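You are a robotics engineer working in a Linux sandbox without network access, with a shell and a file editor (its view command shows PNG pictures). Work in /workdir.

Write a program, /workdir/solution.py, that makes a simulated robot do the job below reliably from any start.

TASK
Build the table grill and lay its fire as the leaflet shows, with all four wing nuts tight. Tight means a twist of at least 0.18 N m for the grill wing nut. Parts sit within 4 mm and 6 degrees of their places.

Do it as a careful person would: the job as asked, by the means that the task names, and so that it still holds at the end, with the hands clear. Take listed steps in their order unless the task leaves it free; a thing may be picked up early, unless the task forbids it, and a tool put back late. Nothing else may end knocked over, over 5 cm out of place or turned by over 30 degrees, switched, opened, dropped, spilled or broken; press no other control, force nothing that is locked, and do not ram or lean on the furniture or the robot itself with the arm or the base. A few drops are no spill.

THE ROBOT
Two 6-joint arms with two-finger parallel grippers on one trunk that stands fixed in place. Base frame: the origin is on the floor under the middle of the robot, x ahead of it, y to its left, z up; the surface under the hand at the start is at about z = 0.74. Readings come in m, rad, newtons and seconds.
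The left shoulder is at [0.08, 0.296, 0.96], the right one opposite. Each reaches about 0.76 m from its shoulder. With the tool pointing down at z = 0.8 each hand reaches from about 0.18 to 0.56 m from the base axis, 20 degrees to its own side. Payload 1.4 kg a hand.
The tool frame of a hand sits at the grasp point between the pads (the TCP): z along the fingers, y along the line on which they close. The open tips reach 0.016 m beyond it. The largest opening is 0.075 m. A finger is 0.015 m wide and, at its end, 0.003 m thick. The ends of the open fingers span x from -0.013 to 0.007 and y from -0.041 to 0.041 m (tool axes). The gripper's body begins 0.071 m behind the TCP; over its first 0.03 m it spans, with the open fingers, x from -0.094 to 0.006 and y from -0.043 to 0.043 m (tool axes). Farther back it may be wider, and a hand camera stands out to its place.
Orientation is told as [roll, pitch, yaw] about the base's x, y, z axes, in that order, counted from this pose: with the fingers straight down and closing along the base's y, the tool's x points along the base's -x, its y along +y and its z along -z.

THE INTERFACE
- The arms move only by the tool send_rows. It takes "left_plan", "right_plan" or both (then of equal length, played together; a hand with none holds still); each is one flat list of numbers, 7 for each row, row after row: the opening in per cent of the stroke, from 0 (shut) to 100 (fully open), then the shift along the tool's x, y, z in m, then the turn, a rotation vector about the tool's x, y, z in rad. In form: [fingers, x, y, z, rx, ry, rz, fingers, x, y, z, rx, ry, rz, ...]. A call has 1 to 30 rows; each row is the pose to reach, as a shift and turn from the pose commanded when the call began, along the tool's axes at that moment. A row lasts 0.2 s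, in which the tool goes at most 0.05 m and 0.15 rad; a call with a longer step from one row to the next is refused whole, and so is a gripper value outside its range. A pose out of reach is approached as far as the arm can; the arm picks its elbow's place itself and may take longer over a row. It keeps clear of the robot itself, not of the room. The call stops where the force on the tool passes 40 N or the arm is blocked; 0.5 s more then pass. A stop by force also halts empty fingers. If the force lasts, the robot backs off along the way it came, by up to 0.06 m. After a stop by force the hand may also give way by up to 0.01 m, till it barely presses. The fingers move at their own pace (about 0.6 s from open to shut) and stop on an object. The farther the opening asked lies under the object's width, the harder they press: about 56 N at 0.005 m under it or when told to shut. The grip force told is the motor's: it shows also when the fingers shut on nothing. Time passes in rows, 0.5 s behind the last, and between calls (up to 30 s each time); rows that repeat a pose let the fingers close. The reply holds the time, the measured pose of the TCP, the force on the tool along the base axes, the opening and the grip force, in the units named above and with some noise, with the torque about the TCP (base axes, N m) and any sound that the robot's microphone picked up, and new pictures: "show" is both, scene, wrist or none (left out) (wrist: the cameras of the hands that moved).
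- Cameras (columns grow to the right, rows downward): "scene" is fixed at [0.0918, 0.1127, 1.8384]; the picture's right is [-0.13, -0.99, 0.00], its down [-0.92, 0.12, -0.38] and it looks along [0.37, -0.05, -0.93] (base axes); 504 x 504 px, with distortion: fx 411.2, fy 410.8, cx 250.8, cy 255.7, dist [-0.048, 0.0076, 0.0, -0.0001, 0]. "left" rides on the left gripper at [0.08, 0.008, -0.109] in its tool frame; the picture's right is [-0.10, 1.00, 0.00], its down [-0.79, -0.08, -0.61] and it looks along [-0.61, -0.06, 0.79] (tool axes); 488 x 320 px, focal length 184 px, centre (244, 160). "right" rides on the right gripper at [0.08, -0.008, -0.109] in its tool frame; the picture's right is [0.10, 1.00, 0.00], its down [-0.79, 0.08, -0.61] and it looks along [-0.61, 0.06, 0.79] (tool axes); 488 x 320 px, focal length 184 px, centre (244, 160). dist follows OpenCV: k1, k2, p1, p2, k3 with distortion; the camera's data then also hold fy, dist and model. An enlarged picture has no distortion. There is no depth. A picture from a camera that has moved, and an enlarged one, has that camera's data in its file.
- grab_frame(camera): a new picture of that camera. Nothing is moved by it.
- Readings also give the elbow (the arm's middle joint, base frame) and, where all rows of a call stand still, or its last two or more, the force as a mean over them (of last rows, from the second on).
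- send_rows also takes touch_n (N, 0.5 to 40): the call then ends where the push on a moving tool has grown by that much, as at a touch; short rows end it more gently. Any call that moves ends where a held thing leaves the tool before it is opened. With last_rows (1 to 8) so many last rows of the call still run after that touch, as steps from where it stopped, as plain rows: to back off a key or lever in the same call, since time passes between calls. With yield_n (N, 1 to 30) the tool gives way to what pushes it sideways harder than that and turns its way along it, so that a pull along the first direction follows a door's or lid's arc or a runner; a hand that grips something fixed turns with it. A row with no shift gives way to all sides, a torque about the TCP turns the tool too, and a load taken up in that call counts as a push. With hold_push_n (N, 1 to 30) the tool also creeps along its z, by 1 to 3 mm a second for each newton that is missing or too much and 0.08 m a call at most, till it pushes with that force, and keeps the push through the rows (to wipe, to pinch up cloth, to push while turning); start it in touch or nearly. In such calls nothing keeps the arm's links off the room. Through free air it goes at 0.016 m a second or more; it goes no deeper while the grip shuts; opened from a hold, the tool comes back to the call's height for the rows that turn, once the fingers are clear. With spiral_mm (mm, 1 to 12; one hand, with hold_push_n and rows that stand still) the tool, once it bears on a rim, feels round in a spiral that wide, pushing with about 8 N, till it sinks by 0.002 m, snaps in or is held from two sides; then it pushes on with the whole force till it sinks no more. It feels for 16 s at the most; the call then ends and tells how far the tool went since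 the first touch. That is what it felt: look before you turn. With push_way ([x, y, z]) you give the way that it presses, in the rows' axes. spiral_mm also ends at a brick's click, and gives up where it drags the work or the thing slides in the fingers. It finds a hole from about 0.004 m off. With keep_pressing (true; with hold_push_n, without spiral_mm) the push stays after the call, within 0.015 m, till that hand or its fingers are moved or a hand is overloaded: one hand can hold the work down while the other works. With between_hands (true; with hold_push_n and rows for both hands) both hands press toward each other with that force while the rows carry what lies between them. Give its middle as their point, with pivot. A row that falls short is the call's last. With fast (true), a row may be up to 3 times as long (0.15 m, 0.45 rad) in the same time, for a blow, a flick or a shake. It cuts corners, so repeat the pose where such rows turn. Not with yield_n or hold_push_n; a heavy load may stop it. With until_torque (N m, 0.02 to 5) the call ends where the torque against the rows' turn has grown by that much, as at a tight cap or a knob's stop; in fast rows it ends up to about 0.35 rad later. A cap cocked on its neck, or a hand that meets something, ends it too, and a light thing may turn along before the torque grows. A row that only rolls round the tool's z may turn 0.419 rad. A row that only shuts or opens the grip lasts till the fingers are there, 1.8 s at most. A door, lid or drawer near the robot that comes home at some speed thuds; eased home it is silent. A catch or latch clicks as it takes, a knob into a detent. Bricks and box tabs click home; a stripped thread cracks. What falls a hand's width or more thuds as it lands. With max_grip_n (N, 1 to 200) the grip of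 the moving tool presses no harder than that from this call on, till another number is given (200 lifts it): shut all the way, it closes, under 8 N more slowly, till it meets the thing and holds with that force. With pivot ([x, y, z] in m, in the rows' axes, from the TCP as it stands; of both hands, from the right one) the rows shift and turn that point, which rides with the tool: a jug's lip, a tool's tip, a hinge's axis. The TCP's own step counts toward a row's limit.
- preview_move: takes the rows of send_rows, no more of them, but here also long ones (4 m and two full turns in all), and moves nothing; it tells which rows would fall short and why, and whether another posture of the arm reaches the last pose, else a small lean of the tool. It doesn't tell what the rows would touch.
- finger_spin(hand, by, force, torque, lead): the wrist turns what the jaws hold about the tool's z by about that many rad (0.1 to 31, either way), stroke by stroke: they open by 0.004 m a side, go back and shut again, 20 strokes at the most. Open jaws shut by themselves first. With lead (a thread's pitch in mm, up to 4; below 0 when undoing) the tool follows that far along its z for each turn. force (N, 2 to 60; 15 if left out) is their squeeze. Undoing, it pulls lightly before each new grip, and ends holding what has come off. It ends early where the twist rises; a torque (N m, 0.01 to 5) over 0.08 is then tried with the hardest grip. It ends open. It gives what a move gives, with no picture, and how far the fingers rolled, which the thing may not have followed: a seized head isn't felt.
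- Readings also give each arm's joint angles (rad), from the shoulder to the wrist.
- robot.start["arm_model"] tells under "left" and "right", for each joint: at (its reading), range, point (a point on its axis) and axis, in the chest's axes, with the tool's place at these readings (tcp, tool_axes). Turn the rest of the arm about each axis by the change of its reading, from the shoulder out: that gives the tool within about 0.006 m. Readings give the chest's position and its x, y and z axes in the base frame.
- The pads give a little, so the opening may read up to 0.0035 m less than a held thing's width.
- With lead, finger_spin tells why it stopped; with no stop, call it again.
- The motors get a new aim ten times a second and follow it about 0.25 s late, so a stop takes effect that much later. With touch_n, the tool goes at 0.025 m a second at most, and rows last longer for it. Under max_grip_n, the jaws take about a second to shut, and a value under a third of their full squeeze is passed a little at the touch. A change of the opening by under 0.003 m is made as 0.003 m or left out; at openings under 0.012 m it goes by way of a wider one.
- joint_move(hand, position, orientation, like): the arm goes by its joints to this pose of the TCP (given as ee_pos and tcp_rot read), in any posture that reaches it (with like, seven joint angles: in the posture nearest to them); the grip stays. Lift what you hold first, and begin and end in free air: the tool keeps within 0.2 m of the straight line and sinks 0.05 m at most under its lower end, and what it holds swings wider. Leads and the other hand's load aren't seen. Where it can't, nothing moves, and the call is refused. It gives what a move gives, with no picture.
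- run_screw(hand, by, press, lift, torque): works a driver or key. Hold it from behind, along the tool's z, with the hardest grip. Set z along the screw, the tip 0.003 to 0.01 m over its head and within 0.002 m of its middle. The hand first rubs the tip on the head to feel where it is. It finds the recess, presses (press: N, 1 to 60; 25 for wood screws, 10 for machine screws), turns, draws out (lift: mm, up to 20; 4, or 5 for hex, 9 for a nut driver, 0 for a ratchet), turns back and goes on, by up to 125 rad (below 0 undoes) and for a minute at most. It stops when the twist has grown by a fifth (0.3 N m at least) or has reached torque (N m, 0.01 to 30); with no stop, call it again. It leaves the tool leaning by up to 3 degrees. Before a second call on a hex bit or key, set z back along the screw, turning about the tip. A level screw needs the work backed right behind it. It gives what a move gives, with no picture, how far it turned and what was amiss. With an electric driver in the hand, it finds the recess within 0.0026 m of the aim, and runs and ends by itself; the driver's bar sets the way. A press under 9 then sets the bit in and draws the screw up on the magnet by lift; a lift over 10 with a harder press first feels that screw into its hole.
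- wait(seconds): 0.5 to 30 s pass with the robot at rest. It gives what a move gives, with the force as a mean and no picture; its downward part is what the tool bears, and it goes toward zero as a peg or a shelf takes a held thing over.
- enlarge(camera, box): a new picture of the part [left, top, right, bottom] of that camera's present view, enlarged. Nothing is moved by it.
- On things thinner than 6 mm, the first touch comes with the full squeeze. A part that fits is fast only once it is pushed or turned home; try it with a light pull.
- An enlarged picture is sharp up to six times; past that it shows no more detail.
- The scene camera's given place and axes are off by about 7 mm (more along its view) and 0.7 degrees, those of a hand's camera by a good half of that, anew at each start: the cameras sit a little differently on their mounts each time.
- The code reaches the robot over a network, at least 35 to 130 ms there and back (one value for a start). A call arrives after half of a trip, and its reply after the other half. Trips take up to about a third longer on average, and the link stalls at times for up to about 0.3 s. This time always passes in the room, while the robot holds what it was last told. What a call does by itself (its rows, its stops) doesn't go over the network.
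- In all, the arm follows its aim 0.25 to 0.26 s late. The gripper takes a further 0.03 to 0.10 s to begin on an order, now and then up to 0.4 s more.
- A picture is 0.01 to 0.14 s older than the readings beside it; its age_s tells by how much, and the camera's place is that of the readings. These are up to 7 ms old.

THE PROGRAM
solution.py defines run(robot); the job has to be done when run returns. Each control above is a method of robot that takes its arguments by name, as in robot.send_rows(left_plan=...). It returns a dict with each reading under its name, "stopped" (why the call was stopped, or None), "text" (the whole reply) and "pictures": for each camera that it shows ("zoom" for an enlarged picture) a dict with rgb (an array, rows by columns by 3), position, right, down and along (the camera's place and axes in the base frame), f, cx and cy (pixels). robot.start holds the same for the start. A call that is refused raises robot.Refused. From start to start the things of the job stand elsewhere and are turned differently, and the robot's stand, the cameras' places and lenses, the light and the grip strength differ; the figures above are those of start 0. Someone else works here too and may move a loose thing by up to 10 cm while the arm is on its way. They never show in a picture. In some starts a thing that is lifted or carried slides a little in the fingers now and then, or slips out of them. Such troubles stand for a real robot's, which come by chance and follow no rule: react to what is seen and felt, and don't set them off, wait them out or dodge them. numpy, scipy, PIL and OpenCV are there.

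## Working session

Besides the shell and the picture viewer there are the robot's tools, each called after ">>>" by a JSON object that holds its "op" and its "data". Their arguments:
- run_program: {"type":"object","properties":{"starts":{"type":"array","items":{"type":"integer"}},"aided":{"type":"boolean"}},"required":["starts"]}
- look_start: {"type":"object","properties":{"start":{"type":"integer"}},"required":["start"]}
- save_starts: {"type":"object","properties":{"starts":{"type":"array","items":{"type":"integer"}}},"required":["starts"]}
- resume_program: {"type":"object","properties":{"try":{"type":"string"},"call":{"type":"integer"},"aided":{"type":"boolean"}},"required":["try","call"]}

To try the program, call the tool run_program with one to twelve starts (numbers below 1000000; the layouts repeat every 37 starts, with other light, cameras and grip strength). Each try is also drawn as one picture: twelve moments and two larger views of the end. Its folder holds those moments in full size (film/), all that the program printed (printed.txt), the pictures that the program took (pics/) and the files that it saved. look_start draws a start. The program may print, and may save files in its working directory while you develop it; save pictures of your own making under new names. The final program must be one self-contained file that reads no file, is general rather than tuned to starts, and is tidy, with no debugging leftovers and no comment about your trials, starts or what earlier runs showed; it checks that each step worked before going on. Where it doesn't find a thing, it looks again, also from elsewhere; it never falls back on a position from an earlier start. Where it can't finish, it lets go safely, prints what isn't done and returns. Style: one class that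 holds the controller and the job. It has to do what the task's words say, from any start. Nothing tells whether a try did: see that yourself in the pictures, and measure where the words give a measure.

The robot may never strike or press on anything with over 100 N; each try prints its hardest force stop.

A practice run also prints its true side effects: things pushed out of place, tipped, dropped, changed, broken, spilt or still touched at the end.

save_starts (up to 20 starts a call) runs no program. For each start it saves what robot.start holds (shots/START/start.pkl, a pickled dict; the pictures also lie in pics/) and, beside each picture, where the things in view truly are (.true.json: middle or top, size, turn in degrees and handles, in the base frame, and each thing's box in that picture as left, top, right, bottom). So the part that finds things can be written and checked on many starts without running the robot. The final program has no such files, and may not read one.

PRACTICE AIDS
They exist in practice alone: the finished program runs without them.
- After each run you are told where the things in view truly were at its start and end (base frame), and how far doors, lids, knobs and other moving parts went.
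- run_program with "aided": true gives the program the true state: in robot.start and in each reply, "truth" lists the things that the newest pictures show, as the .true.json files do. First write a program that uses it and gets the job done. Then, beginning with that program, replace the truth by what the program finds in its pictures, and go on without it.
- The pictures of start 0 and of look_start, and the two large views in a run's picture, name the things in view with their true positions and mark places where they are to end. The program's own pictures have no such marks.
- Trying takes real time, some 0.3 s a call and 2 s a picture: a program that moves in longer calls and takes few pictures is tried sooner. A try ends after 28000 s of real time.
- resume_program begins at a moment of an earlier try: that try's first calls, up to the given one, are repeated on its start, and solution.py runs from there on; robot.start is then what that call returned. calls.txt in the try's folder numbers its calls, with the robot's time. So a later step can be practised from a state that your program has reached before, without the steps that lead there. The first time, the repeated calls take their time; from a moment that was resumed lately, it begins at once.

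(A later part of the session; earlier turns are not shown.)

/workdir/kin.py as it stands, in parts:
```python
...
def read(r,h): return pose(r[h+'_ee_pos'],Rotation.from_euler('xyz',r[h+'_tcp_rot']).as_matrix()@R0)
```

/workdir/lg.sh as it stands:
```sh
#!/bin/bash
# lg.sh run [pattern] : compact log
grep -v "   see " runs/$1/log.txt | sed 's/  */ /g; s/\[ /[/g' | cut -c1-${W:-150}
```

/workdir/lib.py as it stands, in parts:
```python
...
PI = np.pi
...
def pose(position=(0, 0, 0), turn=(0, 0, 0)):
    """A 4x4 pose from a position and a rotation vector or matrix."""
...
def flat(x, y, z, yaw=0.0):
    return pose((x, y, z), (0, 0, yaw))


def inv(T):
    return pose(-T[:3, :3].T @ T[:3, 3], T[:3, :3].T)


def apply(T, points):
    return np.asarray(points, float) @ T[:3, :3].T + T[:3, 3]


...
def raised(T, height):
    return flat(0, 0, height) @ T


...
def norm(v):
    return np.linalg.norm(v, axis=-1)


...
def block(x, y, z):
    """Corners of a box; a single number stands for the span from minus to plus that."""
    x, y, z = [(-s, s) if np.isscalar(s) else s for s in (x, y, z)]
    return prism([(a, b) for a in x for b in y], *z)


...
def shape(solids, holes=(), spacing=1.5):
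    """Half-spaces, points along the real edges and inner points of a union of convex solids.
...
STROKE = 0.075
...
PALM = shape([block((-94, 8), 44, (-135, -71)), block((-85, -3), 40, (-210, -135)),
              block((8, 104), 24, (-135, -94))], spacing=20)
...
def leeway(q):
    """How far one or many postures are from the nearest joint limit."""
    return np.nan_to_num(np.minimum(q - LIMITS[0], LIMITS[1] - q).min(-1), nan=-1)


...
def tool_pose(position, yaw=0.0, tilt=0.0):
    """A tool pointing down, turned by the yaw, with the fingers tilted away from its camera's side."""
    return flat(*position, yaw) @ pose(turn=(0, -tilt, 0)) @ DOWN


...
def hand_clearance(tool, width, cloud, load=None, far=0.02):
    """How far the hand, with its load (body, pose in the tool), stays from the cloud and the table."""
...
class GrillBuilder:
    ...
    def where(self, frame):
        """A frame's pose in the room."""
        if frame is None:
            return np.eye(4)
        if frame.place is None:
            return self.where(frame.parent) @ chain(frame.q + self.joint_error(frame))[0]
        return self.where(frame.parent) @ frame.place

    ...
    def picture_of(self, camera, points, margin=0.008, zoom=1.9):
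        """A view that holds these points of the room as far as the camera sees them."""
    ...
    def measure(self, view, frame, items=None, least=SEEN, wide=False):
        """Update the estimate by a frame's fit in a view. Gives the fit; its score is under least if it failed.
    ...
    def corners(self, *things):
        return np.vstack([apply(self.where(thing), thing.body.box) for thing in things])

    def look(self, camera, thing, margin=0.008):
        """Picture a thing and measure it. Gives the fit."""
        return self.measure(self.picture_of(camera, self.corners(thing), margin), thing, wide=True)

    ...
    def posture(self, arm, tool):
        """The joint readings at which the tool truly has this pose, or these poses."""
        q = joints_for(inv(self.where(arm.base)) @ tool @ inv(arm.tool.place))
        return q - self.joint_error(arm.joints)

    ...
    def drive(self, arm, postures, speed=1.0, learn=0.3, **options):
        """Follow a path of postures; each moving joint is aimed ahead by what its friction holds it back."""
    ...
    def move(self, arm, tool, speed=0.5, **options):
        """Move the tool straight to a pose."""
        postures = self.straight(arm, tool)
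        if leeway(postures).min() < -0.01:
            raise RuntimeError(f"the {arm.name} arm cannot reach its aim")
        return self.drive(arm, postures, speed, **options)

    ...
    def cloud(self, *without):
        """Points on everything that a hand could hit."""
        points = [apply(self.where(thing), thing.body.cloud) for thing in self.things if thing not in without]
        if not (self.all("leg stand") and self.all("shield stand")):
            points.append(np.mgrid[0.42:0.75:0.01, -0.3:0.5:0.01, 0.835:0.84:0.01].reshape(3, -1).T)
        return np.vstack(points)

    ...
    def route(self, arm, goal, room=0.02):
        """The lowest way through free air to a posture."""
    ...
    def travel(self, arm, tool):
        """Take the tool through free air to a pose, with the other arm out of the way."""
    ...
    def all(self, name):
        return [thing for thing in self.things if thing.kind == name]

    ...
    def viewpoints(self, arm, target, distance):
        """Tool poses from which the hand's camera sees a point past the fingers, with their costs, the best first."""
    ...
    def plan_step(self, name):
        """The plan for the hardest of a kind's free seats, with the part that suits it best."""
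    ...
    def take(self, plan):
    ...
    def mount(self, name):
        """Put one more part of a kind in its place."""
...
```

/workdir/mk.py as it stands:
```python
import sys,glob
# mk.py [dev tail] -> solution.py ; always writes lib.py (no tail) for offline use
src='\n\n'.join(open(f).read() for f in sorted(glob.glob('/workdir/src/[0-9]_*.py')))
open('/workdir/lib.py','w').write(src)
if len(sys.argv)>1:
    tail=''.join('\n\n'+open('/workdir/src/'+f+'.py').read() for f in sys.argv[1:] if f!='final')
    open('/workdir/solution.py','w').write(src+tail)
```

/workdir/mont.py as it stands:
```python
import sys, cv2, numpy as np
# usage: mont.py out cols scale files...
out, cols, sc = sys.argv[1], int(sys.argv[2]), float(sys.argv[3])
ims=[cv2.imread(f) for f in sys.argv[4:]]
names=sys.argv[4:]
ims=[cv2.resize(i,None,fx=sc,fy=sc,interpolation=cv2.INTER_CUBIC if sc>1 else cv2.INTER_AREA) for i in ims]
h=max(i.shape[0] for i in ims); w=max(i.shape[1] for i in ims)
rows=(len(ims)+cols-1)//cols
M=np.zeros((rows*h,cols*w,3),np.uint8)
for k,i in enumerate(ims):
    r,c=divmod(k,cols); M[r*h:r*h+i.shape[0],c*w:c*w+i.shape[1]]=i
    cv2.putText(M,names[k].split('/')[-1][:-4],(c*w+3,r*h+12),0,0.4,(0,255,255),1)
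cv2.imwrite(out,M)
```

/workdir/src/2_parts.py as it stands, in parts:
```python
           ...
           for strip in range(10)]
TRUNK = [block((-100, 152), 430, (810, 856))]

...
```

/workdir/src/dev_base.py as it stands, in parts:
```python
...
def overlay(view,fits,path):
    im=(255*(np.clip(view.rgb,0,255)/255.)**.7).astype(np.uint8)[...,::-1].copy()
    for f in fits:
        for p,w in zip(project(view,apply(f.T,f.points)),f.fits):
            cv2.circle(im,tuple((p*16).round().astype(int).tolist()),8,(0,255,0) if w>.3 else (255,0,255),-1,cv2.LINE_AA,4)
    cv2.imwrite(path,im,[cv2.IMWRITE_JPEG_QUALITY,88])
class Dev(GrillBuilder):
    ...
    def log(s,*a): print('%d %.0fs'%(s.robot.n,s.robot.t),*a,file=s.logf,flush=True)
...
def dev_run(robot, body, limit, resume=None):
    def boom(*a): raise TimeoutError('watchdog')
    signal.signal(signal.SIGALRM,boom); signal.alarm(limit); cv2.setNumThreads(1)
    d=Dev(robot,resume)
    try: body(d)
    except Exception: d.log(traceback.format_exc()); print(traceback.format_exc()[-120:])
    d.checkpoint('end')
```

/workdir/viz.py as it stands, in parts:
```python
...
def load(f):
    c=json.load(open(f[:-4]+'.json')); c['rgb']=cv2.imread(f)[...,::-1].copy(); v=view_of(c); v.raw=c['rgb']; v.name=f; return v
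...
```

```bash
cd /workdir; python3 - <<'E'
s=open('src/2_parts.py').read()
s=s.replace("TRUNK = [block((-100, 152), 430, (810, 856))]","TRUNK = [block((60, 166), 430, (z, z + 12)) for z in range(800, 872, 12)]")
open('src/2_parts.py','w').write(s)
E
cat > src/dev_x3.py <<'E'
def body1(d):
    for n in ['log']*2+['lighter']*2+['rack','shield']: d.mount(n)
def run(robot): dev_run(robot,body1,2000,resume='/workdir/runs/025_start1/ck/585.pkl')
E
python3 mk.py dev_base dev_show dev_x3; grep -n "" runs/025_start1/calls.txt | sed -n '583,588p' | cut -c1-100
```

```text
583:583 446.0 s send_rows
584:584 446.1 s enlarge
585:585 446.2 s enlarge
586:586 452.8 s send_rows
587:587 452.8 s enlarge
588:588 454.1 s send_rows
```

>>> {"op": "resume_program", "data": {"try": "025_start1", "call": 585, "aided": true}}

```text
start 1: the program ran to its end; ended at 718 s after 311 calls; force stops 0; side effects: none; picture: runs/028_start1/film.png
truly, at the start (base frame, m): grill foot plate middle [0.4, 0.121, 0.752], turned -93.0 degrees; ash pan middle [0.297, 0.546, 0.748], turned -108.0 degrees; grill leg middle [0.535, 0.281, 0.789], turned -90.0 degrees; grill leg middle [0.535, 0.237, 0.789], turned -90.0 degrees; grill leg middle [0.535, 0.193, 0.789], turned -90.0 degrees; grill leg middle [0.535, 0.149, 0.789], turned -90.0 degrees; fire bowl middle [0.529, 0.493, 0.762], turned 64.0 degrees; grill handle middle [0.273, 0.197, 0.747], turned -15.0 degrees; grill handle middle [0.237, 0.009, 0.747], turned -13.0 degrees; charcoal grate middle [0.524, -0.173, 0.747], turned 168.0 degrees; charcoal log middle [0.21, -0.299, 0.754], turned 27.0 degrees; charcoal log middle [0.293, -0.278, 0.754], turned 97.0 degrees; charcoal log middle [0.61, -0.303, 0.754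], turned -61.0 degrees; wood-wool firelighter middle [0.267, -0.126, 0.755], turned -56.0 degrees; wood-wool firelighter middle [0.291, -0.003, 0.755], turned -77.0 degrees; cooking rack middle [0.356, -0.12, 0.759], turned -98.0 degrees
truly, at the end (base frame, m): grill foot plate middle [0.4, 0.121, 0.752], turned -93.0 degrees; ash pan middle [0.4, 0.121, 0.754], turned 87.0 degrees; grill leg middle [0.449, 0.018, 0.791], turned -93.0 degrees; grill leg middle [0.351, 0.224, 0.791], turned -3.0 degrees; grill leg middle [0.461, 0.218, 0.791], turned -3.0 degrees; grill leg middle [0.34, 0.024, 0.791], turned 177.0 degrees; fire bowl middle [0.4, 0.12, 0.788], turned -93.0 degrees; grill handle middle [0.406, 0.22, 0.818], turned -93.0 degrees; grill handle middle [0.394, 0.02, 0.818], turned 87.0 degrees; charcoal grate middle [0.399, 0.12, 0.776], turned 87.0 degrees; charcoal log middle [0.401, 0.174, 0.788], turned 86.0 degrees; charcoal log middle [0.399, 0.119, 0.788], turned 87.0 degrees; charcoal log middle [0.396, 0.067, 0.788], turned 87.0 degrees; wood-wool firelighter middle [0.401, 0.145, 0.789], turned -37.0 degrees; wood-wool firelighter middle [0.397, 0.094, 0.789], turned -27.0 degrees; cooking rack middle [0.401, 0.121, 0.825], turned -93.0 degrees
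```

```bash
cd /workdir; ./lg.sh 028_start1 | grep -v "^ *File\|~~\|\^\^\|CHECK" | head -70
```

```text
585 0s PLAN log 16 right cost 1.2 seat table pad [0. 0. 15.] tilt -15 yaws 119 -90 70 70
596 461s held [1.8 -0.7 -3. 8.6 18.3 0.1] w49.3
596 461s RELAY to [460. -120.] 90
603 474s PLAN log 16 right cost 0.3 seat [-52. 0.] pad [0. 0. 15.] tilt 8 yaws 90 87 70 63
613 487s held [0.3 -0.4 -0.4 4.9 0.2 -6.3] w49.6
625 495s lower [0. 0. 1.] -> [0.8 -0.5 2.1 -0.3 -1.9 1.8] F0 E[-0.3 -0.3 0.5 -0.8]t1
628 497s lower [-0. -0. -2.] -> [0.2 -1. 1.1 -2.4 -1.4 -3.9] F3 E[0.1 -0.7 0.5 -0.2]t0
633 500s RESULT [-1.1 0.7 -0. -3.6 -2.4 5.4] E[-0.4 -0.7 -0.7 0.3]t0
643 507s ADOPT log [209.4 -297.6 740.4] up 1.0
643 507s PLAN log 33 right cost 1.1 seat table pad [0. 0. 15.] tilt -22 yaws 27 0 70 63
654 524s held [1.3 -0.4 -0. 4.6 19.2 2.2] w49.6
654 524s RELAY to [260. -180.] 0
660 531s PLAN log 33 left cost 0.7 seat [52. 0.] pad [0. 0. 15.] tilt 8 yaws 180 -93 70 63
667 546s STOP out of reach
675 553s held [2.3 -0.3 0.6 17.3 3.2 -4.2] w49.6
690 564s lower [0. 0. 1.] -> [0.9 -0.3 4. -6. -10.1 2. ] F1 E[-0.1 0.7 1.2 0.2]t0
695 565s lower [-0. -0. -2.] -> [1.2 0.5 2.5 0.1 -11.4 -0.7] F1 E[0.2 0.4 0.6 0. ]t1
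700 567s lower [-0. -0. -7.] -> [1.1 0.8 1.8 -1. -13.4 0.5] F7 E[0.1 0.8 1. 0.1]t1
705 570s lower [-0. -0. -14.] -> [1.1 0.7 1.6 -0.9 -15.1 1.3] F11 E[0. 0.6 0.8 0.2]t1
710 572s lower [-0. -0. -25.] -> [1.3 0.5 1.1 -3.1 -17. 0.5] F16 E[0.2 0.4 0.3 0.1]t0
715 576s RESULT [0.7 1.6 0.1 -7.2 3.6 7.9] E[0.1 -0. -0.5 0.4]t0
715 576s PLAN lighter 18 left cost 0.1 seat [-26. 0.] pad [0. 0. 24.] tilt -0 yaws -142 -93 38 31
726 588s held [0.9 0.1 -0.3 0.7 32.7 -0.6] w17.1
741 596s lower [0. 0. 11.] -> [-0.2 1. 11. 5. -3.9 -1.4] F1 E[-0.7 0.8 -0.3 -6. ]t0
746 598s lower [-0. -0. -2.] -> [-0.5 0.4 0.6 -1.2 -2.4 -0.1] F2 E[-0.1 0.3 0.2 -5.9]t1
753 602s RESULT [-1. 0.5 0.4 0.2 -0.5 3.1] E[-0.1 -0. 0. -5.8]t0
753 602s PLAN lighter 19 left cost 0.0 seat [26. 0.] pad [0. 0. 24.] tilt -0 yaws -113 -93 38 38
765 615s held [-2.3 0. -1.8 5.4 -2.6 0.5] w17.1
780 626s lower [0. 0. 11.] -> [-3.9 4.1 12.4 8.5 3.8 -5. ] F0 E[-0.3 -0.2 -0.1 2.8]t0
785 628s lower [-0. -0. -2.] -> [-0.1 0.2 1. -7.3 -6.9 -3.9] F2 E[0.4 0.1 0.5 3.9]t1
790 632s RESULT [-0.8 -0.3 0.4 0.8 0.6 -1. ] E[0.4 0.7 0. 3.9]t0
790 632s PLAN rack 5 left cost 0.0 seat [0. 0.] pad [68.4 0. 18. ] tilt -0 yaws -99 -93 69 69
801 642s held [0.1 -0.1 -0.2 -2.4 12.7 2.1] w47.6
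818 656s lower [0. 0. -4.] -> [-1.4 1.4 4.6 3.9 -11.2 -4. ] F4 E[-0.7 -0.8 0.7 -0.2]t2
829 663s lower [0.9 -0.8 -4. ] -> [0.8 -1.8 1.8 -19.7 -18.4 -0.4] F2 E[0.4 -0.5 0.9 -0. ]t1
840 670s lower [0.3 0.4 -4. ] -> [0.8 0. 0.7 -18. -2.2 -1.5] F5 E[-0.3 -0.7 -0.2 -0.1]t0
845 674s RESULT [0.1 -1.1 -0.2 1.8 8.1 -0.6] E[-0.3 -0.7 -0.9 -0.1]t0
845 674s PLAN shield 13 left cost 1.3 seat [-0. -52.] pad [0. 0. 62.] tilt -15 yaws 90 87 23 23
862 691s held [-1.8 0. 2.6 1. -30.1 0.4] w2.5
879 703s lower [0. 0. 15.] -> [1.6 3.2 20.5 2.5 -4.2 6.2] F6 
882 705s lower [0. 0. 8.] -> [2.1 3. 20.2 -0.8 -6.2 10.2] F8 
885 708s lower [-0. -0. -2.] -> [2.2 1.3 19.7 -11.5 -14.6 5.4] F12 
888 710s lower [-0. -0. -7.] -> [2.3 1.1 19.8 -13.5 -16.7 6.8] F14 
891 714s lower [-0. -0. -14.] -> [7.5 0.1 -11.1 -8.2 -20.7 3.3] F1 
896 718s RESULT [-0.9 7.5 -0.3 20.8 -5.1 0.3] 
```

View /workdir/runs/028_start1/film.png

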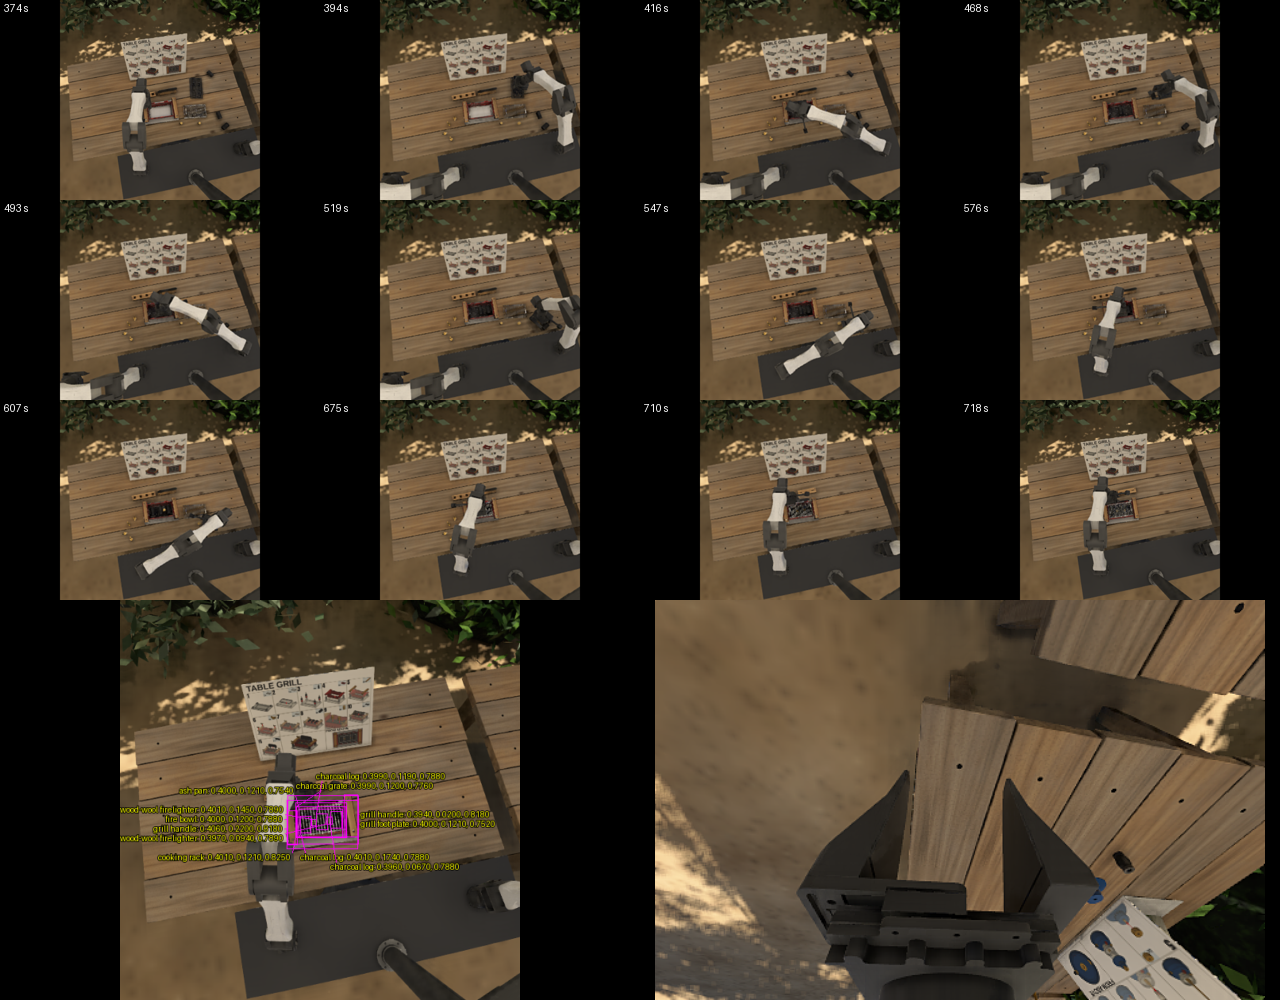

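```bash
cd /workdir; ls runs/028_start1/o | tail -9 | tr '\n' ' '; python3 mont.py v/a.jpg 2 1.3 runs/028_start1/o/0879.jpg runs/028_start1/o/0896.jpg; awk '$1>=862' runs/028_start1/log.txt | grep "see" | sed 's/  */ /g' | cut -c1-100 | head -30
```

```text
0865.jpg 0868.jpg 0873.jpg 0879.jpg 0882.jpg 0885.jpg 0888.jpg 0891.jpg 0896.jpg 862 691s see shield 13 0.92 145 [-1.6 0.1 0.2 1.1 22.1 -0.1] m0.4
865 693s see shield 13 0.79 144 [ 0.2 -0. 0.1 -0.1 -1.9 -0.4] m0.3
865 693s see plate 1 0.66 3012 [ 0.9 -0.3 0.7 -0.6 4.5 3. ] m1.5
865 693s see bowl 3 0.74 316 [ 1. 0.1 0.3 0.1 -0.3 0.1] m2.5
868 695s see shield 13 0.82 100 [ 0. -0. -0. 0.1 0.4 -0.5] m0.2
868 695s see plate 1 0.66 3013 [ 1. 0.2 -0.9 0.8 -1.4 1.3] m1.1
868 695s see bowl 3 0.77 289 [ 1. 0.1 0.3 0.2 -0.4 -0.2] m2.6
869 696s see nudge [-0.3 3.1 1.3] -> [-0.4 0.7 0.6] [-0.9 2.5 2.3 -6.4 -9.6 -5.9]
870 697s see nudge [-0.4 0.7 0.6] -> [-0.3 1. 1.7] [-0. -3. -0.2 2. 1.3 5.2]
871 698s see nudge [-0.3 1. 1.7] -> [3.1 0.2 1.3] [ 0.3 2.5 -0.9 -12.2 -0.8 -1.3]
873 698s see shield 13 0.91 145 [ 0. -0. 0. -0. -1.3 -0.3] m0.2
873 698s see plate 1 0.66 3114 [0.3 0. 0. 0.5 0.3 0.7] m0.4
873 698s see bowl 3 0.80 324 [ 0.9 0.1 0.4 -0. -0.4 -0.1] m2.5
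874 700s see nudge [2.7 0.7 1. ] -> [0.8 0.5 1.1] [-0.8 -1.4 1.9 4.6 -1.1 3. ]
875 700s see nudge [0.8 0.5 1.1] -> [ 0.1 0.4 -1.2] [-1.2 6.3 -1.3 0.4 0.9 -1.3]
876 701s see nudge [ 0.1 0.4 -1.2] -> [ 0.2 0.6 -1. ] [ 0.5 0. -0.8 1. -0. -0.6]
879 703s see shield 13 0.92 144 [ 0.1 0. -0. -0. -1. 0.1] m0.2
879 703s see plate 1 0.64 3237 [-1.4 0.7 -0.2 0.7 0.3 -3.6] m1.4
879 703s see bowl 3 0.79 349 [ 1. 0.1 0.3 -0. -0.3 -0.4] m2.6
882 705s see shield 13 0.89 145 [ 0. 0. -0. -0.4 -0.8 0.1] m0.2
882 705s see plate 1 0.64 3248 [-0.5 0.2 -0.7 0.4 -0.3 -2.7] m1.7
882 705s see bowl 3 0.78 352 [ 0.9 0.1 0.1 -0.1 -0.2 -0.4] m2.4
885 708s see shield 13 0.85 145 [ 0. -0. 0.1 -0.6 -1. -0.1] m0.3
885 708s see plate 1 0.63 3187 [ 0.1 0.2 -1.3 1.1 -1.7 -2.2] m2.0
885 708s see bowl 3 0.79 321 [ 0.9 0.2 0.2 0.3 -0.4 -0.4] m2.5
888 710s see shield 13 0.82 145 [ 0. -0.1 0.1 -0.6 -0.9 -0.4] m0.5
888 710s see plate 1 0.64 3179 [ 0.5 -0.1 -0.9 0.9 -1.3 0.2] m1.6
888 710s see bowl 3 0.80 329 [ 0.8 0.3 0.2 0.3 -0.1 -0.1] m2.3
891 714s see shield 13 0.85 128 [ 0. -0. -0. 0.2 0. -0.5] m0.3
891 714s see plate 1 0.60 3772 [ 0.6 0.5 0.9 0.3 -1.1 -0. ] m1.5
```

View /workdir/v/a.jpg

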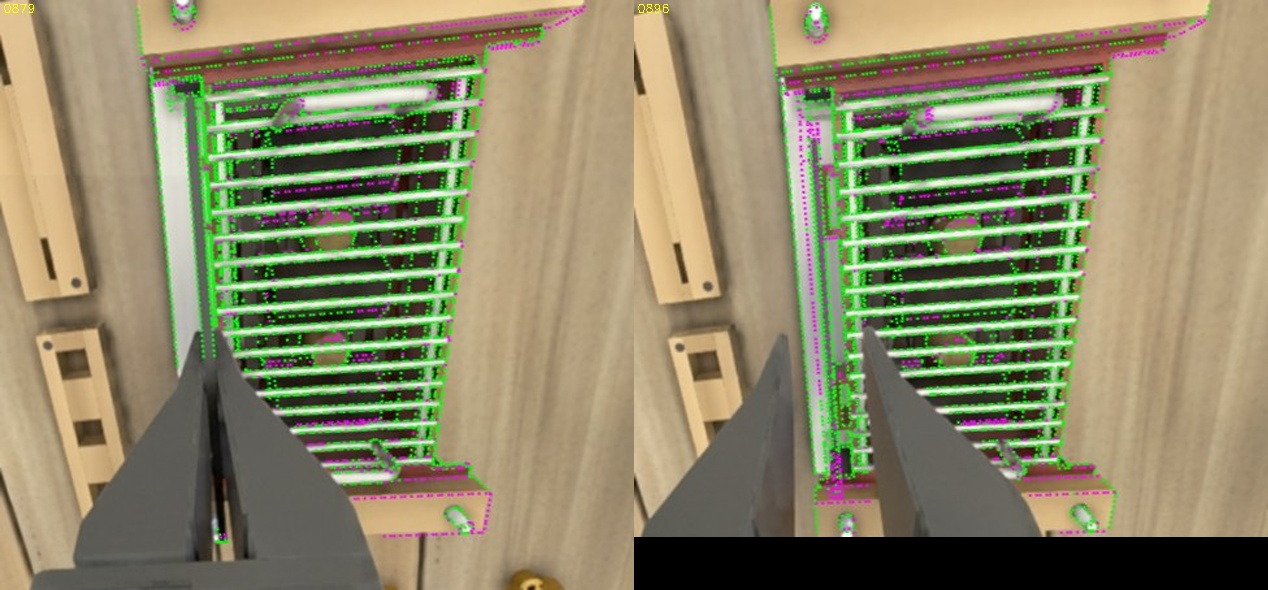

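```bash
cd /workdir; python3 - <<'E'
import json,glob
for k in range(12):
    T=json.load(open(f'shots/{k}/pics/000_scene.true.json'))['things']
    print(k,[(t['name'].split()[-1],*t['centre'][:2],t['yaw']) for t in T if t['name'].split()[-1] in('plate','bowl','shield')])
E
cat > src/dev_x5.py <<'E'
def snap(d,arm,pts,name,margin=.01):
    v=d.picture_of(arm.camera,np.array(pts),margin,zoom=5); cv2.imwrite(name+'.png',(255*(np.clip(v.rgb,0,255)/255.)**.7).astype(np.uint8)[...,::-1]); return v
def body(d):
    arm=d.arms[0]; bowl=d.all('bowl')[0]; B=d.where(bowl)
    p=apply(B,(-.045,.052,.045)); p2=apply(B,(.045,.052,.045))
    for i,q in enumerate((p,p2)):
        for cost,tool in islice(d.viewpoints(arm,q,0.2),1):
            arm.opening=STROKE; d.travel(arm,tool); d.look(arm.camera,d.plate); B=d.where(bowl)
            v=snap(d,arm,[apply(B,((-.045,.045)[i],.052,.045))],'pocket%d'%i,.022); overlay(v,[d.measure(v,bowl)],'pocket%do.jpg'%i)
    plan=d.plan_step('shield'); d.take(plan)
    d.travel(plan.arm,raised(pose((-.1,0,0))@d.where(plan.arm.tool),.04))
    v=d.picture_of(d.scene,d.corners(plan.part),.02,zoom=5); cv2.imwrite('scene.png',v.rgb.astype(np.uint8)[...,::-1]); overlay(v,[d.measure(v,plan.part,wide=True)],'sceneo.jpg')
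def run(robot): dev_run(robot,body,900,resume='/workdir/runs/028_start1/ck/845.pkl')
E
python3 mk.py dev_base dev_show dev_x5
```

```text
0 [('plate', 0.464, 0.054, 90.0), ('bowl', 0.59, 0.388, 98.0)]
1 [('plate', 0.4, 0.121, -93.0), ('bowl', 0.529, 0.493, 64.0)]
2 [('plate', 0.476, 0.143, -89.0), ('bowl', 0.587, 0.44, 9.0)]
3 [('plate', 0.364, 0.094, -93.0), ('bowl', 0.553, 0.405, -38.0)]
4 [('plate', 0.411, 0.11, -90.0), ('bowl', 0.557, 0.487, -156.0)]
5 [('plate', 0.331, 0.032, 91.0), ('bowl', 0.491, 0.354, 107.0)]
6 [('plate', 0.509, 0.073, -89.0), ('bowl', 0.714, 0.438, 20.0)]
7 [('plate', 0.443, -0.034, 110.0), ('bowl', 0.604, 0.38, -125.0)]
8 [('plate', 0.491, 0.065, -98.0), ('bowl', 0.547, 0.343, -94.0)]
9 [('plate', 0.415, 0.14, -99.0), ('bowl', 0.507, 0.472, -97.0)]
10 [('plate', 0.511, 0.014, -89.0), ('bowl', 0.659, 0.378, 161.0)]
11 [('plate', 0.403, -0.028, -88.0), ('bowl', 0.511, 0.34, 70.0)]
```

>>> {"op": "resume_program", "data": {"try": "028_start1", "call": 845, "aided": true}}

```text
start 1: the program ran to its end; ended at 696 s after 24 calls; force stops 0; side effects: tb shield is still touched; picture: runs/029_start1/film.png
truly, at the start (base frame, m): grill foot plate middle [0.4, 0.121, 0.752], turned -93.0 degrees; ash pan middle [0.297, 0.546, 0.748], turned -108.0 degrees; grill leg middle [0.535, 0.281, 0.789], turned -90.0 degrees; grill leg middle [0.535, 0.237, 0.789], turned -90.0 degrees; grill leg middle [0.535, 0.193, 0.789], turned -90.0 degrees; grill leg middle [0.535, 0.149, 0.789], turned -90.0 degrees; fire bowl middle [0.529, 0.493, 0.762], turned 64.0 degrees; grill handle middle [0.273, 0.197, 0.747], turned -15.0 degrees; grill handle middle [0.237, 0.009, 0.747], turned -13.0 degrees; charcoal grate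 middle [0.524, -0.173, 0.747], turned 168.0 degrees; charcoal log middle [0.21, -0.299, 0.754], turned 27.0 degrees; charcoal log middle [0.293, -0.278, 0.754], turned 97.0 degrees; charcoal log middle [0.61, -0.303, 0.754], turned -61.0 degrees; wood-wool firelighter middle [0.267, -0.126, 0.755], turned -56.0 degrees; wood-wool firelighter middle [0.291, -0.003, 0.755], turned -77.0 degrees; cooking rack middle [0.356, -0.12, 0.759], turned -98.0 degrees
truly, at the end (base frame, m): grill foot plate middle [0.4, 0.121, 0.752], turned -93.0 degrees; ash pan middle [0.4, 0.121, 0.754], turned 87.0 degrees; grill leg middle [0.449, 0.018, 0.791], turned -93.0 degrees; grill leg middle [0.34, 0.024, 0.791], turned 177.0 degrees; fire bowl middle [0.4, 0.12, 0.788], turned -93.0 degrees; grill handle middle [0.406, 0.22, 0.818], turned -93.0 degrees; grill handle middle [0.395, 0.02, 0.818], turned 87.0 degrees; charcoal grate middle [0.399, 0.12, 0.776], turned 87.0 degrees; charcoal log middle [0.399, 0.12, 0.788], turned 87.0 degrees; charcoal log middle [0.397, 0.068, 0.788], turned 87.0 degrees; wood-wool firelighter middle [0.396, 0.149, 0.789], turned -36.0 degrees; wood-wool firelighter middle [0.398, 0.094, 0.789], turned -27.0 degrees; cooking rack middle [0.4, 0.12, 0.825], turned -93.0 degrees; wind shield middle [0.431, 0.05, 0.865], turned -90.0 degrees; grill wing nut middle [0.359, 0.352, 0.749], turned 24.0 degrees; grill wing nut middle [0.253, 0.352, 0.749], turned -167.0 degrees
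```

```bash
cd /workdir/runs/029_start1; python3 ../../mont.py ../../v/a.jpg 3 1.0 pocket0.png pocket1.png scene.png pocket0o.jpg pocket1o.jpg sceneo.jpg; sed 's/  */ /g' log.txt | cut -c1-120 | tail -14
```

```text
848 677s see plate 1 0.69 3179 [-1. 2.2 -0.2 3.6 -1.8 -5.9] m1.3
849 677s see bowl 3 0.80 161 [-0.3 0.1 -0.2 -0.9 0.2 0.1] m0.8
852 685s see plate 1 0.67 3587 [ 0.1 -1. 0.7 -1.4 3.2 2.1] m0.8
853 685s see bowl 3 0.78 181 [ 0.2 -0.3 -0.3 -1. 0.3 -0.1] m0.8
853 685s PLAN shield 13 left cost 1.3 seat [ -0. -52.] pad [ 0. 0. 62.] tilt -15 yaws 90 87 23 23
856 687s see shield 13 0.71 200 [ 2.1 -0.3 0.9 26.2 -0.5 -4.9] m2.4
859 689s see shield 13 0.90 160 [-0.5 0.1 -0.6 0. 0.8 -0.3] m0.4
862 690s see shield 13 0.92 231 [ 0.1 -0.3 -0.6 1.4 0.7 -1.5] m0.6
863 691s see nudge [0. 0.8 2. ] -> [-0.1 -1.1 0.7] [ -0.7 -1.8 13.3 -19.5 -9. 0.1]
867 694s see shield 13 0.89 104 [ 0.7 0.1 -0.1 3.2 -12.4 -0. ] m0.3
867 694s held [-1.3 0.1 0.4 3. 0.5 0.8] w2.5
869 696s see shield 13 0.74 88 [-1.5 -0.2 -2.1 13.7 4.5 -2.1] m1.3
869 696s == CHECKPOINT end real 33 cpu 3
```

View /workdir/v/a.jpg

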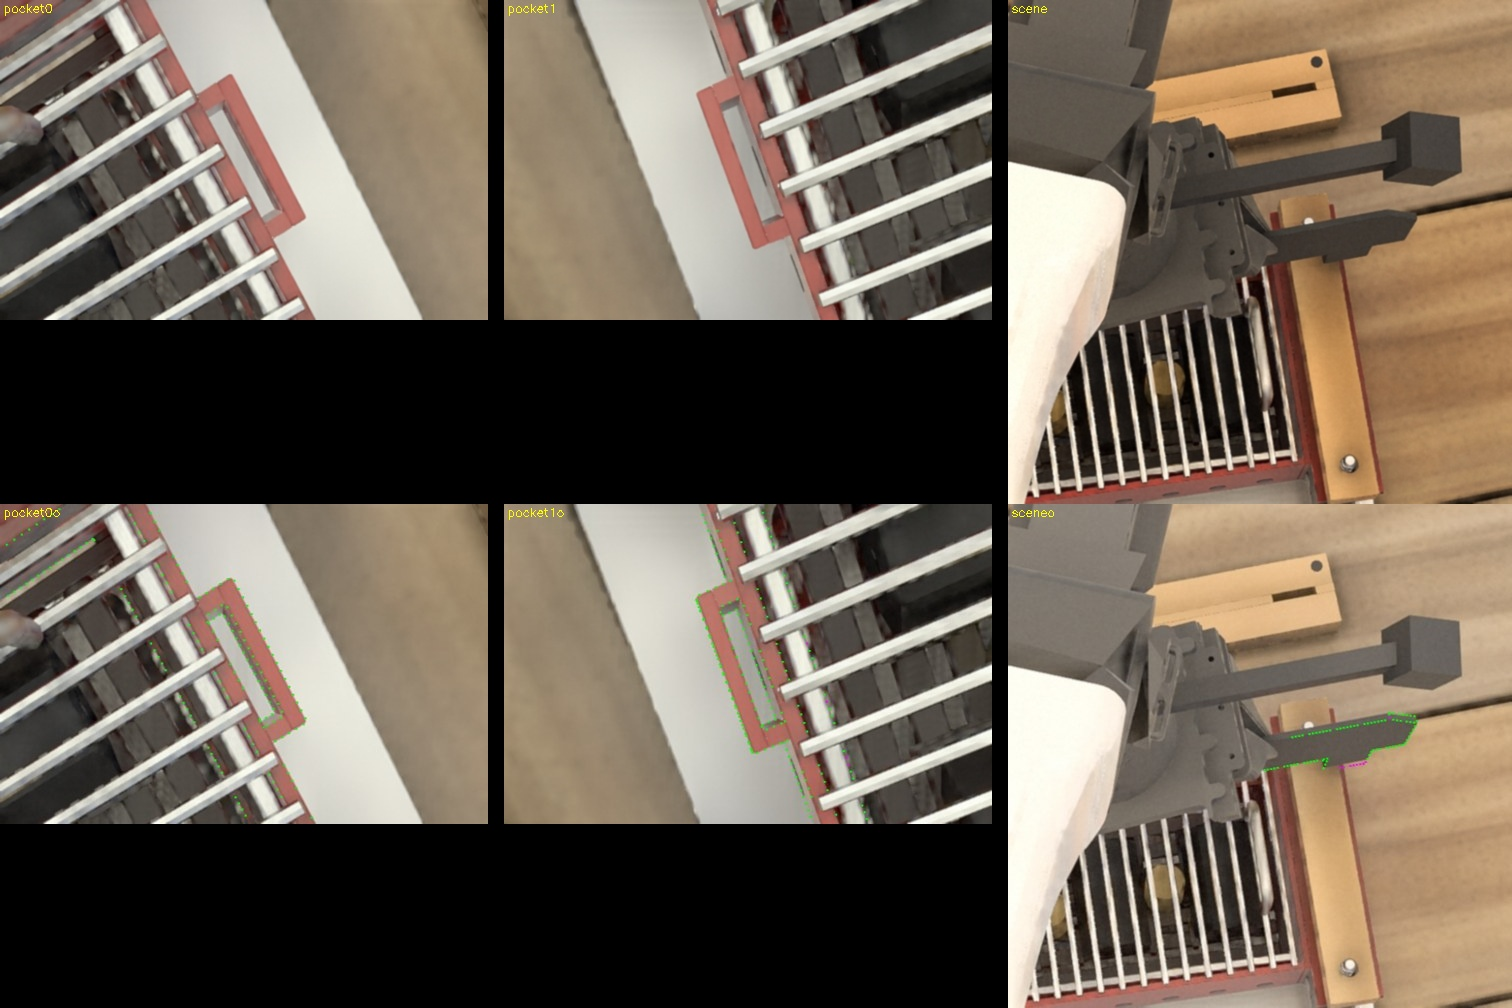

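```bash
cd /workdir; cat > src/dev_x5.py <<'E'
def snap(d,cam,pts,name,margin=.01,zoom=3):
    v=d.picture_of(cam,np.array(pts),margin,zoom=zoom); cv2.imwrite(name+'.png',(255*(np.clip(v.rgb,0,255)/255.)**.7).astype(np.uint8)[...,::-1]); return v
def body(d):
    plan=d.plan_step('shield'); d.take(plan); arm=plan.arm; other=d.arms[1]; sh=plan.part
    d.log([t for t in d.robot.true.get('wind shield',[])])
    views=[]
    for k,yaw in enumerate((2.7,2.2)):
        want=flat(.33,.04,.83,yaw+ (0 if k<2 else PI))
        c=[flat(.33,.04,.83,yaw+s)@inv(sh.place) for s in (0,PI)]
        T=max(c,key=lambda T:leeway(d.posture(arm,T)))
        if k==0: d.travel(arm,T)
        else: d.move(arm,T)
        if k==0:
            tool=tool_pose((.32,-.14,.87),1.4,0.35); d.log(leeway(d.posture(other,tool)))
            other.opening=STROKE; d.drive(other,d.route(other,d.posture(other,tool)))
        v=snap(d,other.camera,d.corners(sh),'face%d'%k,.02); v.eye=d.where(other.camera); v.T=d.where(sh); views.append({a:getattr(v,a) for a in('rgb','f','size','centre','faint','eye','T')})
        d.log([t for t in d.robot.true.get('wind shield',[])])
    pickle.dump(views,open('views.pkl','wb'))
def run(robot): dev_run(robot,body,900,resume='/workdir/runs/028_start1/ck/845.pkl')
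E
python3 mk.py dev_base dev_show dev_x5; grep -l "wind shield" runs/029_start1/pics/*.json | head -3
```

```text
(no output)
```

>>> {"op": "resume_program", "data": {"try": "028_start1", "call": 845, "aided": true}}

```text
start 1: the program ran to its end; ended at 690 s after 16 calls; force stops 0; side effects: tb shield is still touched; picture: runs/030_start1/film.png
truly, at the start (base frame, m): grill foot plate middle [0.4, 0.121, 0.752], turned -93.0 degrees; ash pan middle [0.297, 0.546, 0.748], turned -108.0 degrees; grill leg middle [0.535, 0.281, 0.789], turned -90.0 degrees; grill leg middle [0.535, 0.237, 0.789], turned -90.0 degrees; grill leg middle [0.535, 0.193, 0.789], turned -90.0 degrees; grill leg middle [0.535, 0.149, 0.789], turned -90.0 degrees; fire bowl middle [0.529, 0.493, 0.762], turned 64.0 degrees; grill handle middle [0.273, 0.197, 0.747], turned -15.0 degrees; grill handle middle [0.237, 0.009, 0.747], turned -13.0 degrees; charcoal grate middle [0.524, -0.173, 0.747], turned 168.0 degrees; charcoal log middle [0.21, -0.299, 0.754], turned 27.0 degrees; charcoal log middle [0.293, -0.278, 0.754], turned 97.0 degrees; charcoal log middle [0.61, -0.303, 0.754], turned -61.0 degrees; wood-wool firelighter middle [0.267, -0.126, 0.755], turned -56.0 degrees; wood-wool firelighter middle [0.291, -0.003, 0.755], turned -77.0 degrees; cooking rack middle [0.356, -0.12, 0.759], turned -98.0 degrees
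truly, at the end (base frame, m): grill foot plate middle [0.4, 0.121, 0.752], turned -93.0 degrees; ash pan middle [0.4, 0.121, 0.754], turned 87.0 degrees; grill leg middle [0.449, 0.018, 0.791], turned -93.0 degrees; grill leg middle [0.351, 0.224, 0.791], turned -3.0 degrees; grill leg middle [0.46, 0.218, 0.791], turned -3.0 degrees; grill leg middle [0.34, 0.024, 0.791], turned 177.0 degrees; fire bowl middle [0.4, 0.12, 0.788], turned -93.0 degrees; grill handle middle [0.406, 0.22, 0.818], turned -93.0 degrees; grill handle middle [0.394, 0.02, 0.818], turned 87.0 degrees; charcoal grate middle [0.399, 0.12, 0.776], turned 87.0 degrees; charcoal log middle [0.4, 0.175, 0.788], turned 87.0 degrees; charcoal log middle [0.399, 0.12, 0.788], turned 87.0 degrees; charcoal log middle [0.397, 0.068, 0.788], turned 87.0 degrees; wood-wool firelighter middle [0.396, 0.149, 0.789], turned -36.0 degrees; wood-wool firelighter middle [0.398, 0.094, 0.789], turned -27.0 degrees; cooking rack middle [0.4, 0.12, 0.825], turned -93.0 degrees
avel
    raise RuntimeError(f"the {arm.name} arm cannot reach its aim")
RuntimeError: the left arm cannot reach its aim
```

```bash
cd /workdir/runs/030_start1; python3 ../../mont.py ../../v/a.jpg 2 1.0 face0.png face1.png; sed 's/  */ /g' log.txt | grep -v see | cut -c1-250 | tail -8
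```

```text
 File "solution.py", line 1758, in body
 if k==0: d.travel(arm,T)
 ~~~~~~~~^^^^^^^
 File "solution.py", line 1112, in travel
 raise RuntimeError(f"the {arm.name} arm cannot reach its aim")
RuntimeError: the left arm cannot reach its aim

861 690s == CHECKPOINT end real 22 cpu 2[ WARN:0@0.009] global loadsave.cpp:275 findDecoder imread_('face0.png'): can't open/read file: check file path/integrity
[ WARN:0@0.009] global loadsave.cpp:275 findDecoder imread_('face1.png'): can't open/read file: check file path/integrity
Traceback (most recent call last):
  File "/workdir/runs/030_start1/../../mont.py", line 6, in <module>
    ims=[cv2.resize(i,None,fx=sc,fy=sc,interpolation=cv2.INTER_CUBIC if sc>1 else cv2.INTER_AREA) for i in ims]
         ~~~~~~~~~~^^^^^^^^^^^^^^^^^^^^^^^^^^^^^^^^^^^^^^^^^^^^^^^^^^^^^^^^^^^^^^^^^^^^^^^^^^^^^^
cv2.error: OpenCV(4.12.0) /io/opencv/modules/imgproc/src/resize.cpp:4208: error: (-215:Assertion failed) !ssize.empty() in function 'resize'
```

View /workdir/v/a.jpg

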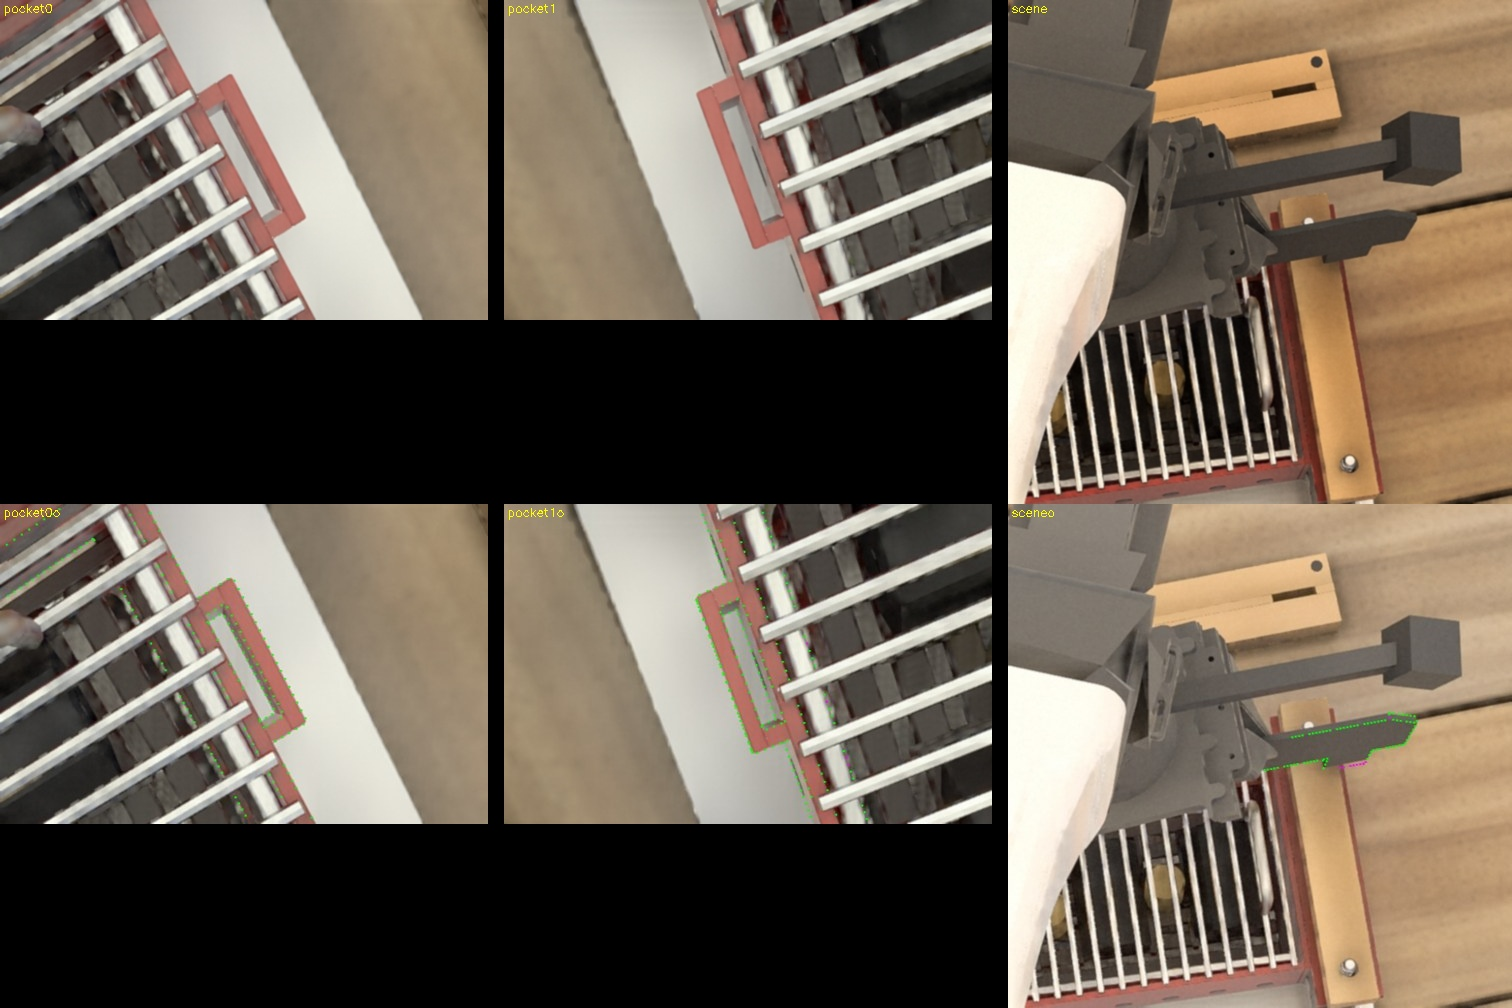

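```bash
cd /workdir; grep "wind shield" runs/030_start1/log.txt | cut -c1-250; python3 - <<'E'
s=open('src/dev_x5.py').read()
a=s.index("    for k,yaw in"); b=s.index("        v=snap(d,other")
s=s[:a]+"""    d.travel(arm,raised(pose((-.1,-.03,0))@d.where(arm.tool),.035))
    S=d.where(sh); c=apply(S,(0,0,.035)); cloud=np.vstack([d.cloud(),apply(d.where(arm.tool),shape([s*1000 for s in PALM.solids]).cloud)])
    cands=[]
    for yaw in np.arange(-1.6,2.6,.15):
      for tilt in np.arange(0,1.3,.15):
        for dist in (.2,.24):
            T=tool_pose(c,yaw,tilt)@pose(-(other.mount[:3,3]+dist*np.array([-.4,0,.917])))
            if leeway(d.posture(other,T))>.08:
                e=apply(inv(S),(T@other.mount)[:3,3])-(0,0,.035); cands.append((abs(e[1])/norm(e),T))
    cands=[T for f,T in sorted(cands,key=lambda c:-c[0])[:200] if hand_clearance(T,STROKE,cloud,None,.04)>.035]
    for k,T in enumerate((cands[0],cands[len(cands)//3])):
        other.opening=STROKE; d.log(d.drive(other,d.route(other,d.posture(other,T))))
"""+s[b:]
open('src/dev_x5.py','w').write(s)
E
python3 mk.py dev_base dev_show dev_x5
```

```text
(no output)
```

>>> {"op": "resume_program", "data": {"try": "028_start1", "call": 845, "aided": true}}

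```text
start 1: the program ran to its end; ended at 689 s after 14 calls; force stops 0; side effects: tb shield is still touched; picture: runs/031_start1/film.png
truly, at the start (base frame, m): grill foot plate middle [0.4, 0.121, 0.752], turned -93.0 degrees; ash pan middle [0.297, 0.546, 0.748], turned -108.0 degrees; grill leg middle [0.535, 0.281, 0.789], turned -90.0 degrees; grill leg middle [0.535, 0.237, 0.789], turned -90.0 degrees; grill leg middle [0.535, 0.193, 0.789], turned -90.0 degrees; grill leg middle [0.535, 0.149, 0.789], turned -90.0 degrees; fire bowl middle [0.529, 0.493, 0.762], turned 64.0 degrees; grill handle middle [0.273, 0.197, 0.747], turned -15.0 degrees; grill handle middle [0.237, 0.009, 0.747], turned -13.0 degrees; charcoal grate middle [0.524, -0.173, 0.747], turned 168.0 degrees; charcoal log middle [0.21, -0.299, 0.754], turned 27.0 degrees; charcoal log middle [0.293, -0.278, 0.754], turned 97.0 degrees; charcoal log middle [0.61, -0.303, 0.754], turned -61.0 degrees; wood-wool firelighter middle [0.267, -0.126, 0.755], turned -56.0 degrees; wood-wool firelighter middle [0.291, -0.003, 0.755], turned -77.0 degrees; cooking rack middle [0.356, -0.12, 0.759], turned -98.0 degrees
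truly, at the end (base frame, m): grill foot plate middle [0.4, 0.121, 0.752], turned -93.0 degrees; ash pan middle [0.4, 0.121, 0.754], turned 87.0 degrees; grill leg middle [0.449, 0.018, 0.791], turned -93.0 degrees; grill leg middle [0.351, 0.224, 0.791], turned -3.0 degrees; grill leg middle [0.46, 0.218, 0.791], turned -3.0 degrees; grill leg middle [0.34, 0.024, 0.791], turned 177.0 degrees; fire bowl middle [0.4, 0.12, 0.788], turned -93.0 degrees; grill handle middle [0.406, 0.22, 0.818], turned -93.0 degrees; grill handle middle [0.394, 0.02, 0.818], turned 87.0 degrees; charcoal grate middle [0.399, 0.12, 0.776], turned 87.0 degrees; charcoal log middle [0.4, 0.175, 0.788], turned 87.0 degrees; charcoal log middle [0.399, 0.12, 0.788], turned 87.0 degrees; charcoal log middle [0.397, 0.068, 0.788], turned 87.0 degrees; wood-wool firelighter middle [0.396, 0.149, 0.789], turned -36.0 degrees; wood-wool firelighter middle [0.398, 0.094, 0.789], turned -27.0 degrees; cooking rack middle [0.4, 0.12, 0.825], turned -93.0 degrees
avel
    raise RuntimeError(f"the {arm.name} arm cannot reach its aim")
RuntimeError: the left arm cannot reach its aim
```

```bash
cd /workdir/runs/031_start1; rm ../../v/a.jpg; python3 ../../mont.py ../../v/a.jpg 2 1.0 face0.png face1.png; sed 's/  */ /g' log.txt | grep -v see | cut -c1-250 | tail -6
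```

```text
 ~~~~~~~~^^^^^^^^^^^^^^^^^^^^^^^^^^^^^^^^^^^^^^^^^^^^^^^^^^^^^^^
 File "solution.py", line 1112, in travel
 raise RuntimeError(f"the {arm.name} arm cannot reach its aim")
RuntimeError: the left arm cannot reach its aim

859 689s == CHECKPOINT end real 23 cpu 2[ WARN:0@0.008] global loadsave.cpp:275 findDecoder imread_('face0.png'): can't open/read file: check file path/integrity
[ WARN:0@0.008] global loadsave.cpp:275 findDecoder imread_('face1.png'): can't open/read file: check file path/integrity
Traceback (most recent call last):
  File "/workdir/runs/031_start1/../../mont.py", line 6, in <module>
    ims=[cv2.resize(i,None,fx=sc,fy=sc,interpolation=cv2.INTER_CUBIC if sc>1 else cv2.INTER_AREA) for i in ims]
         ~~~~~~~~~~^^^^^^^^^^^^^^^^^^^^^^^^^^^^^^^^^^^^^^^^^^^^^^^^^^^^^^^^^^^^^^^^^^^^^^^^^^^^^^
cv2.error: OpenCV(4.12.0) /io/opencv/modules/imgproc/src/resize.cpp:4208: error: (-215:Assertion failed) !ssize.empty() in function 'resize'
```

View /workdir/v/a.jpg

```text
The path /workdir/v/a.jpg does not exist. Please provide a valid path.
```

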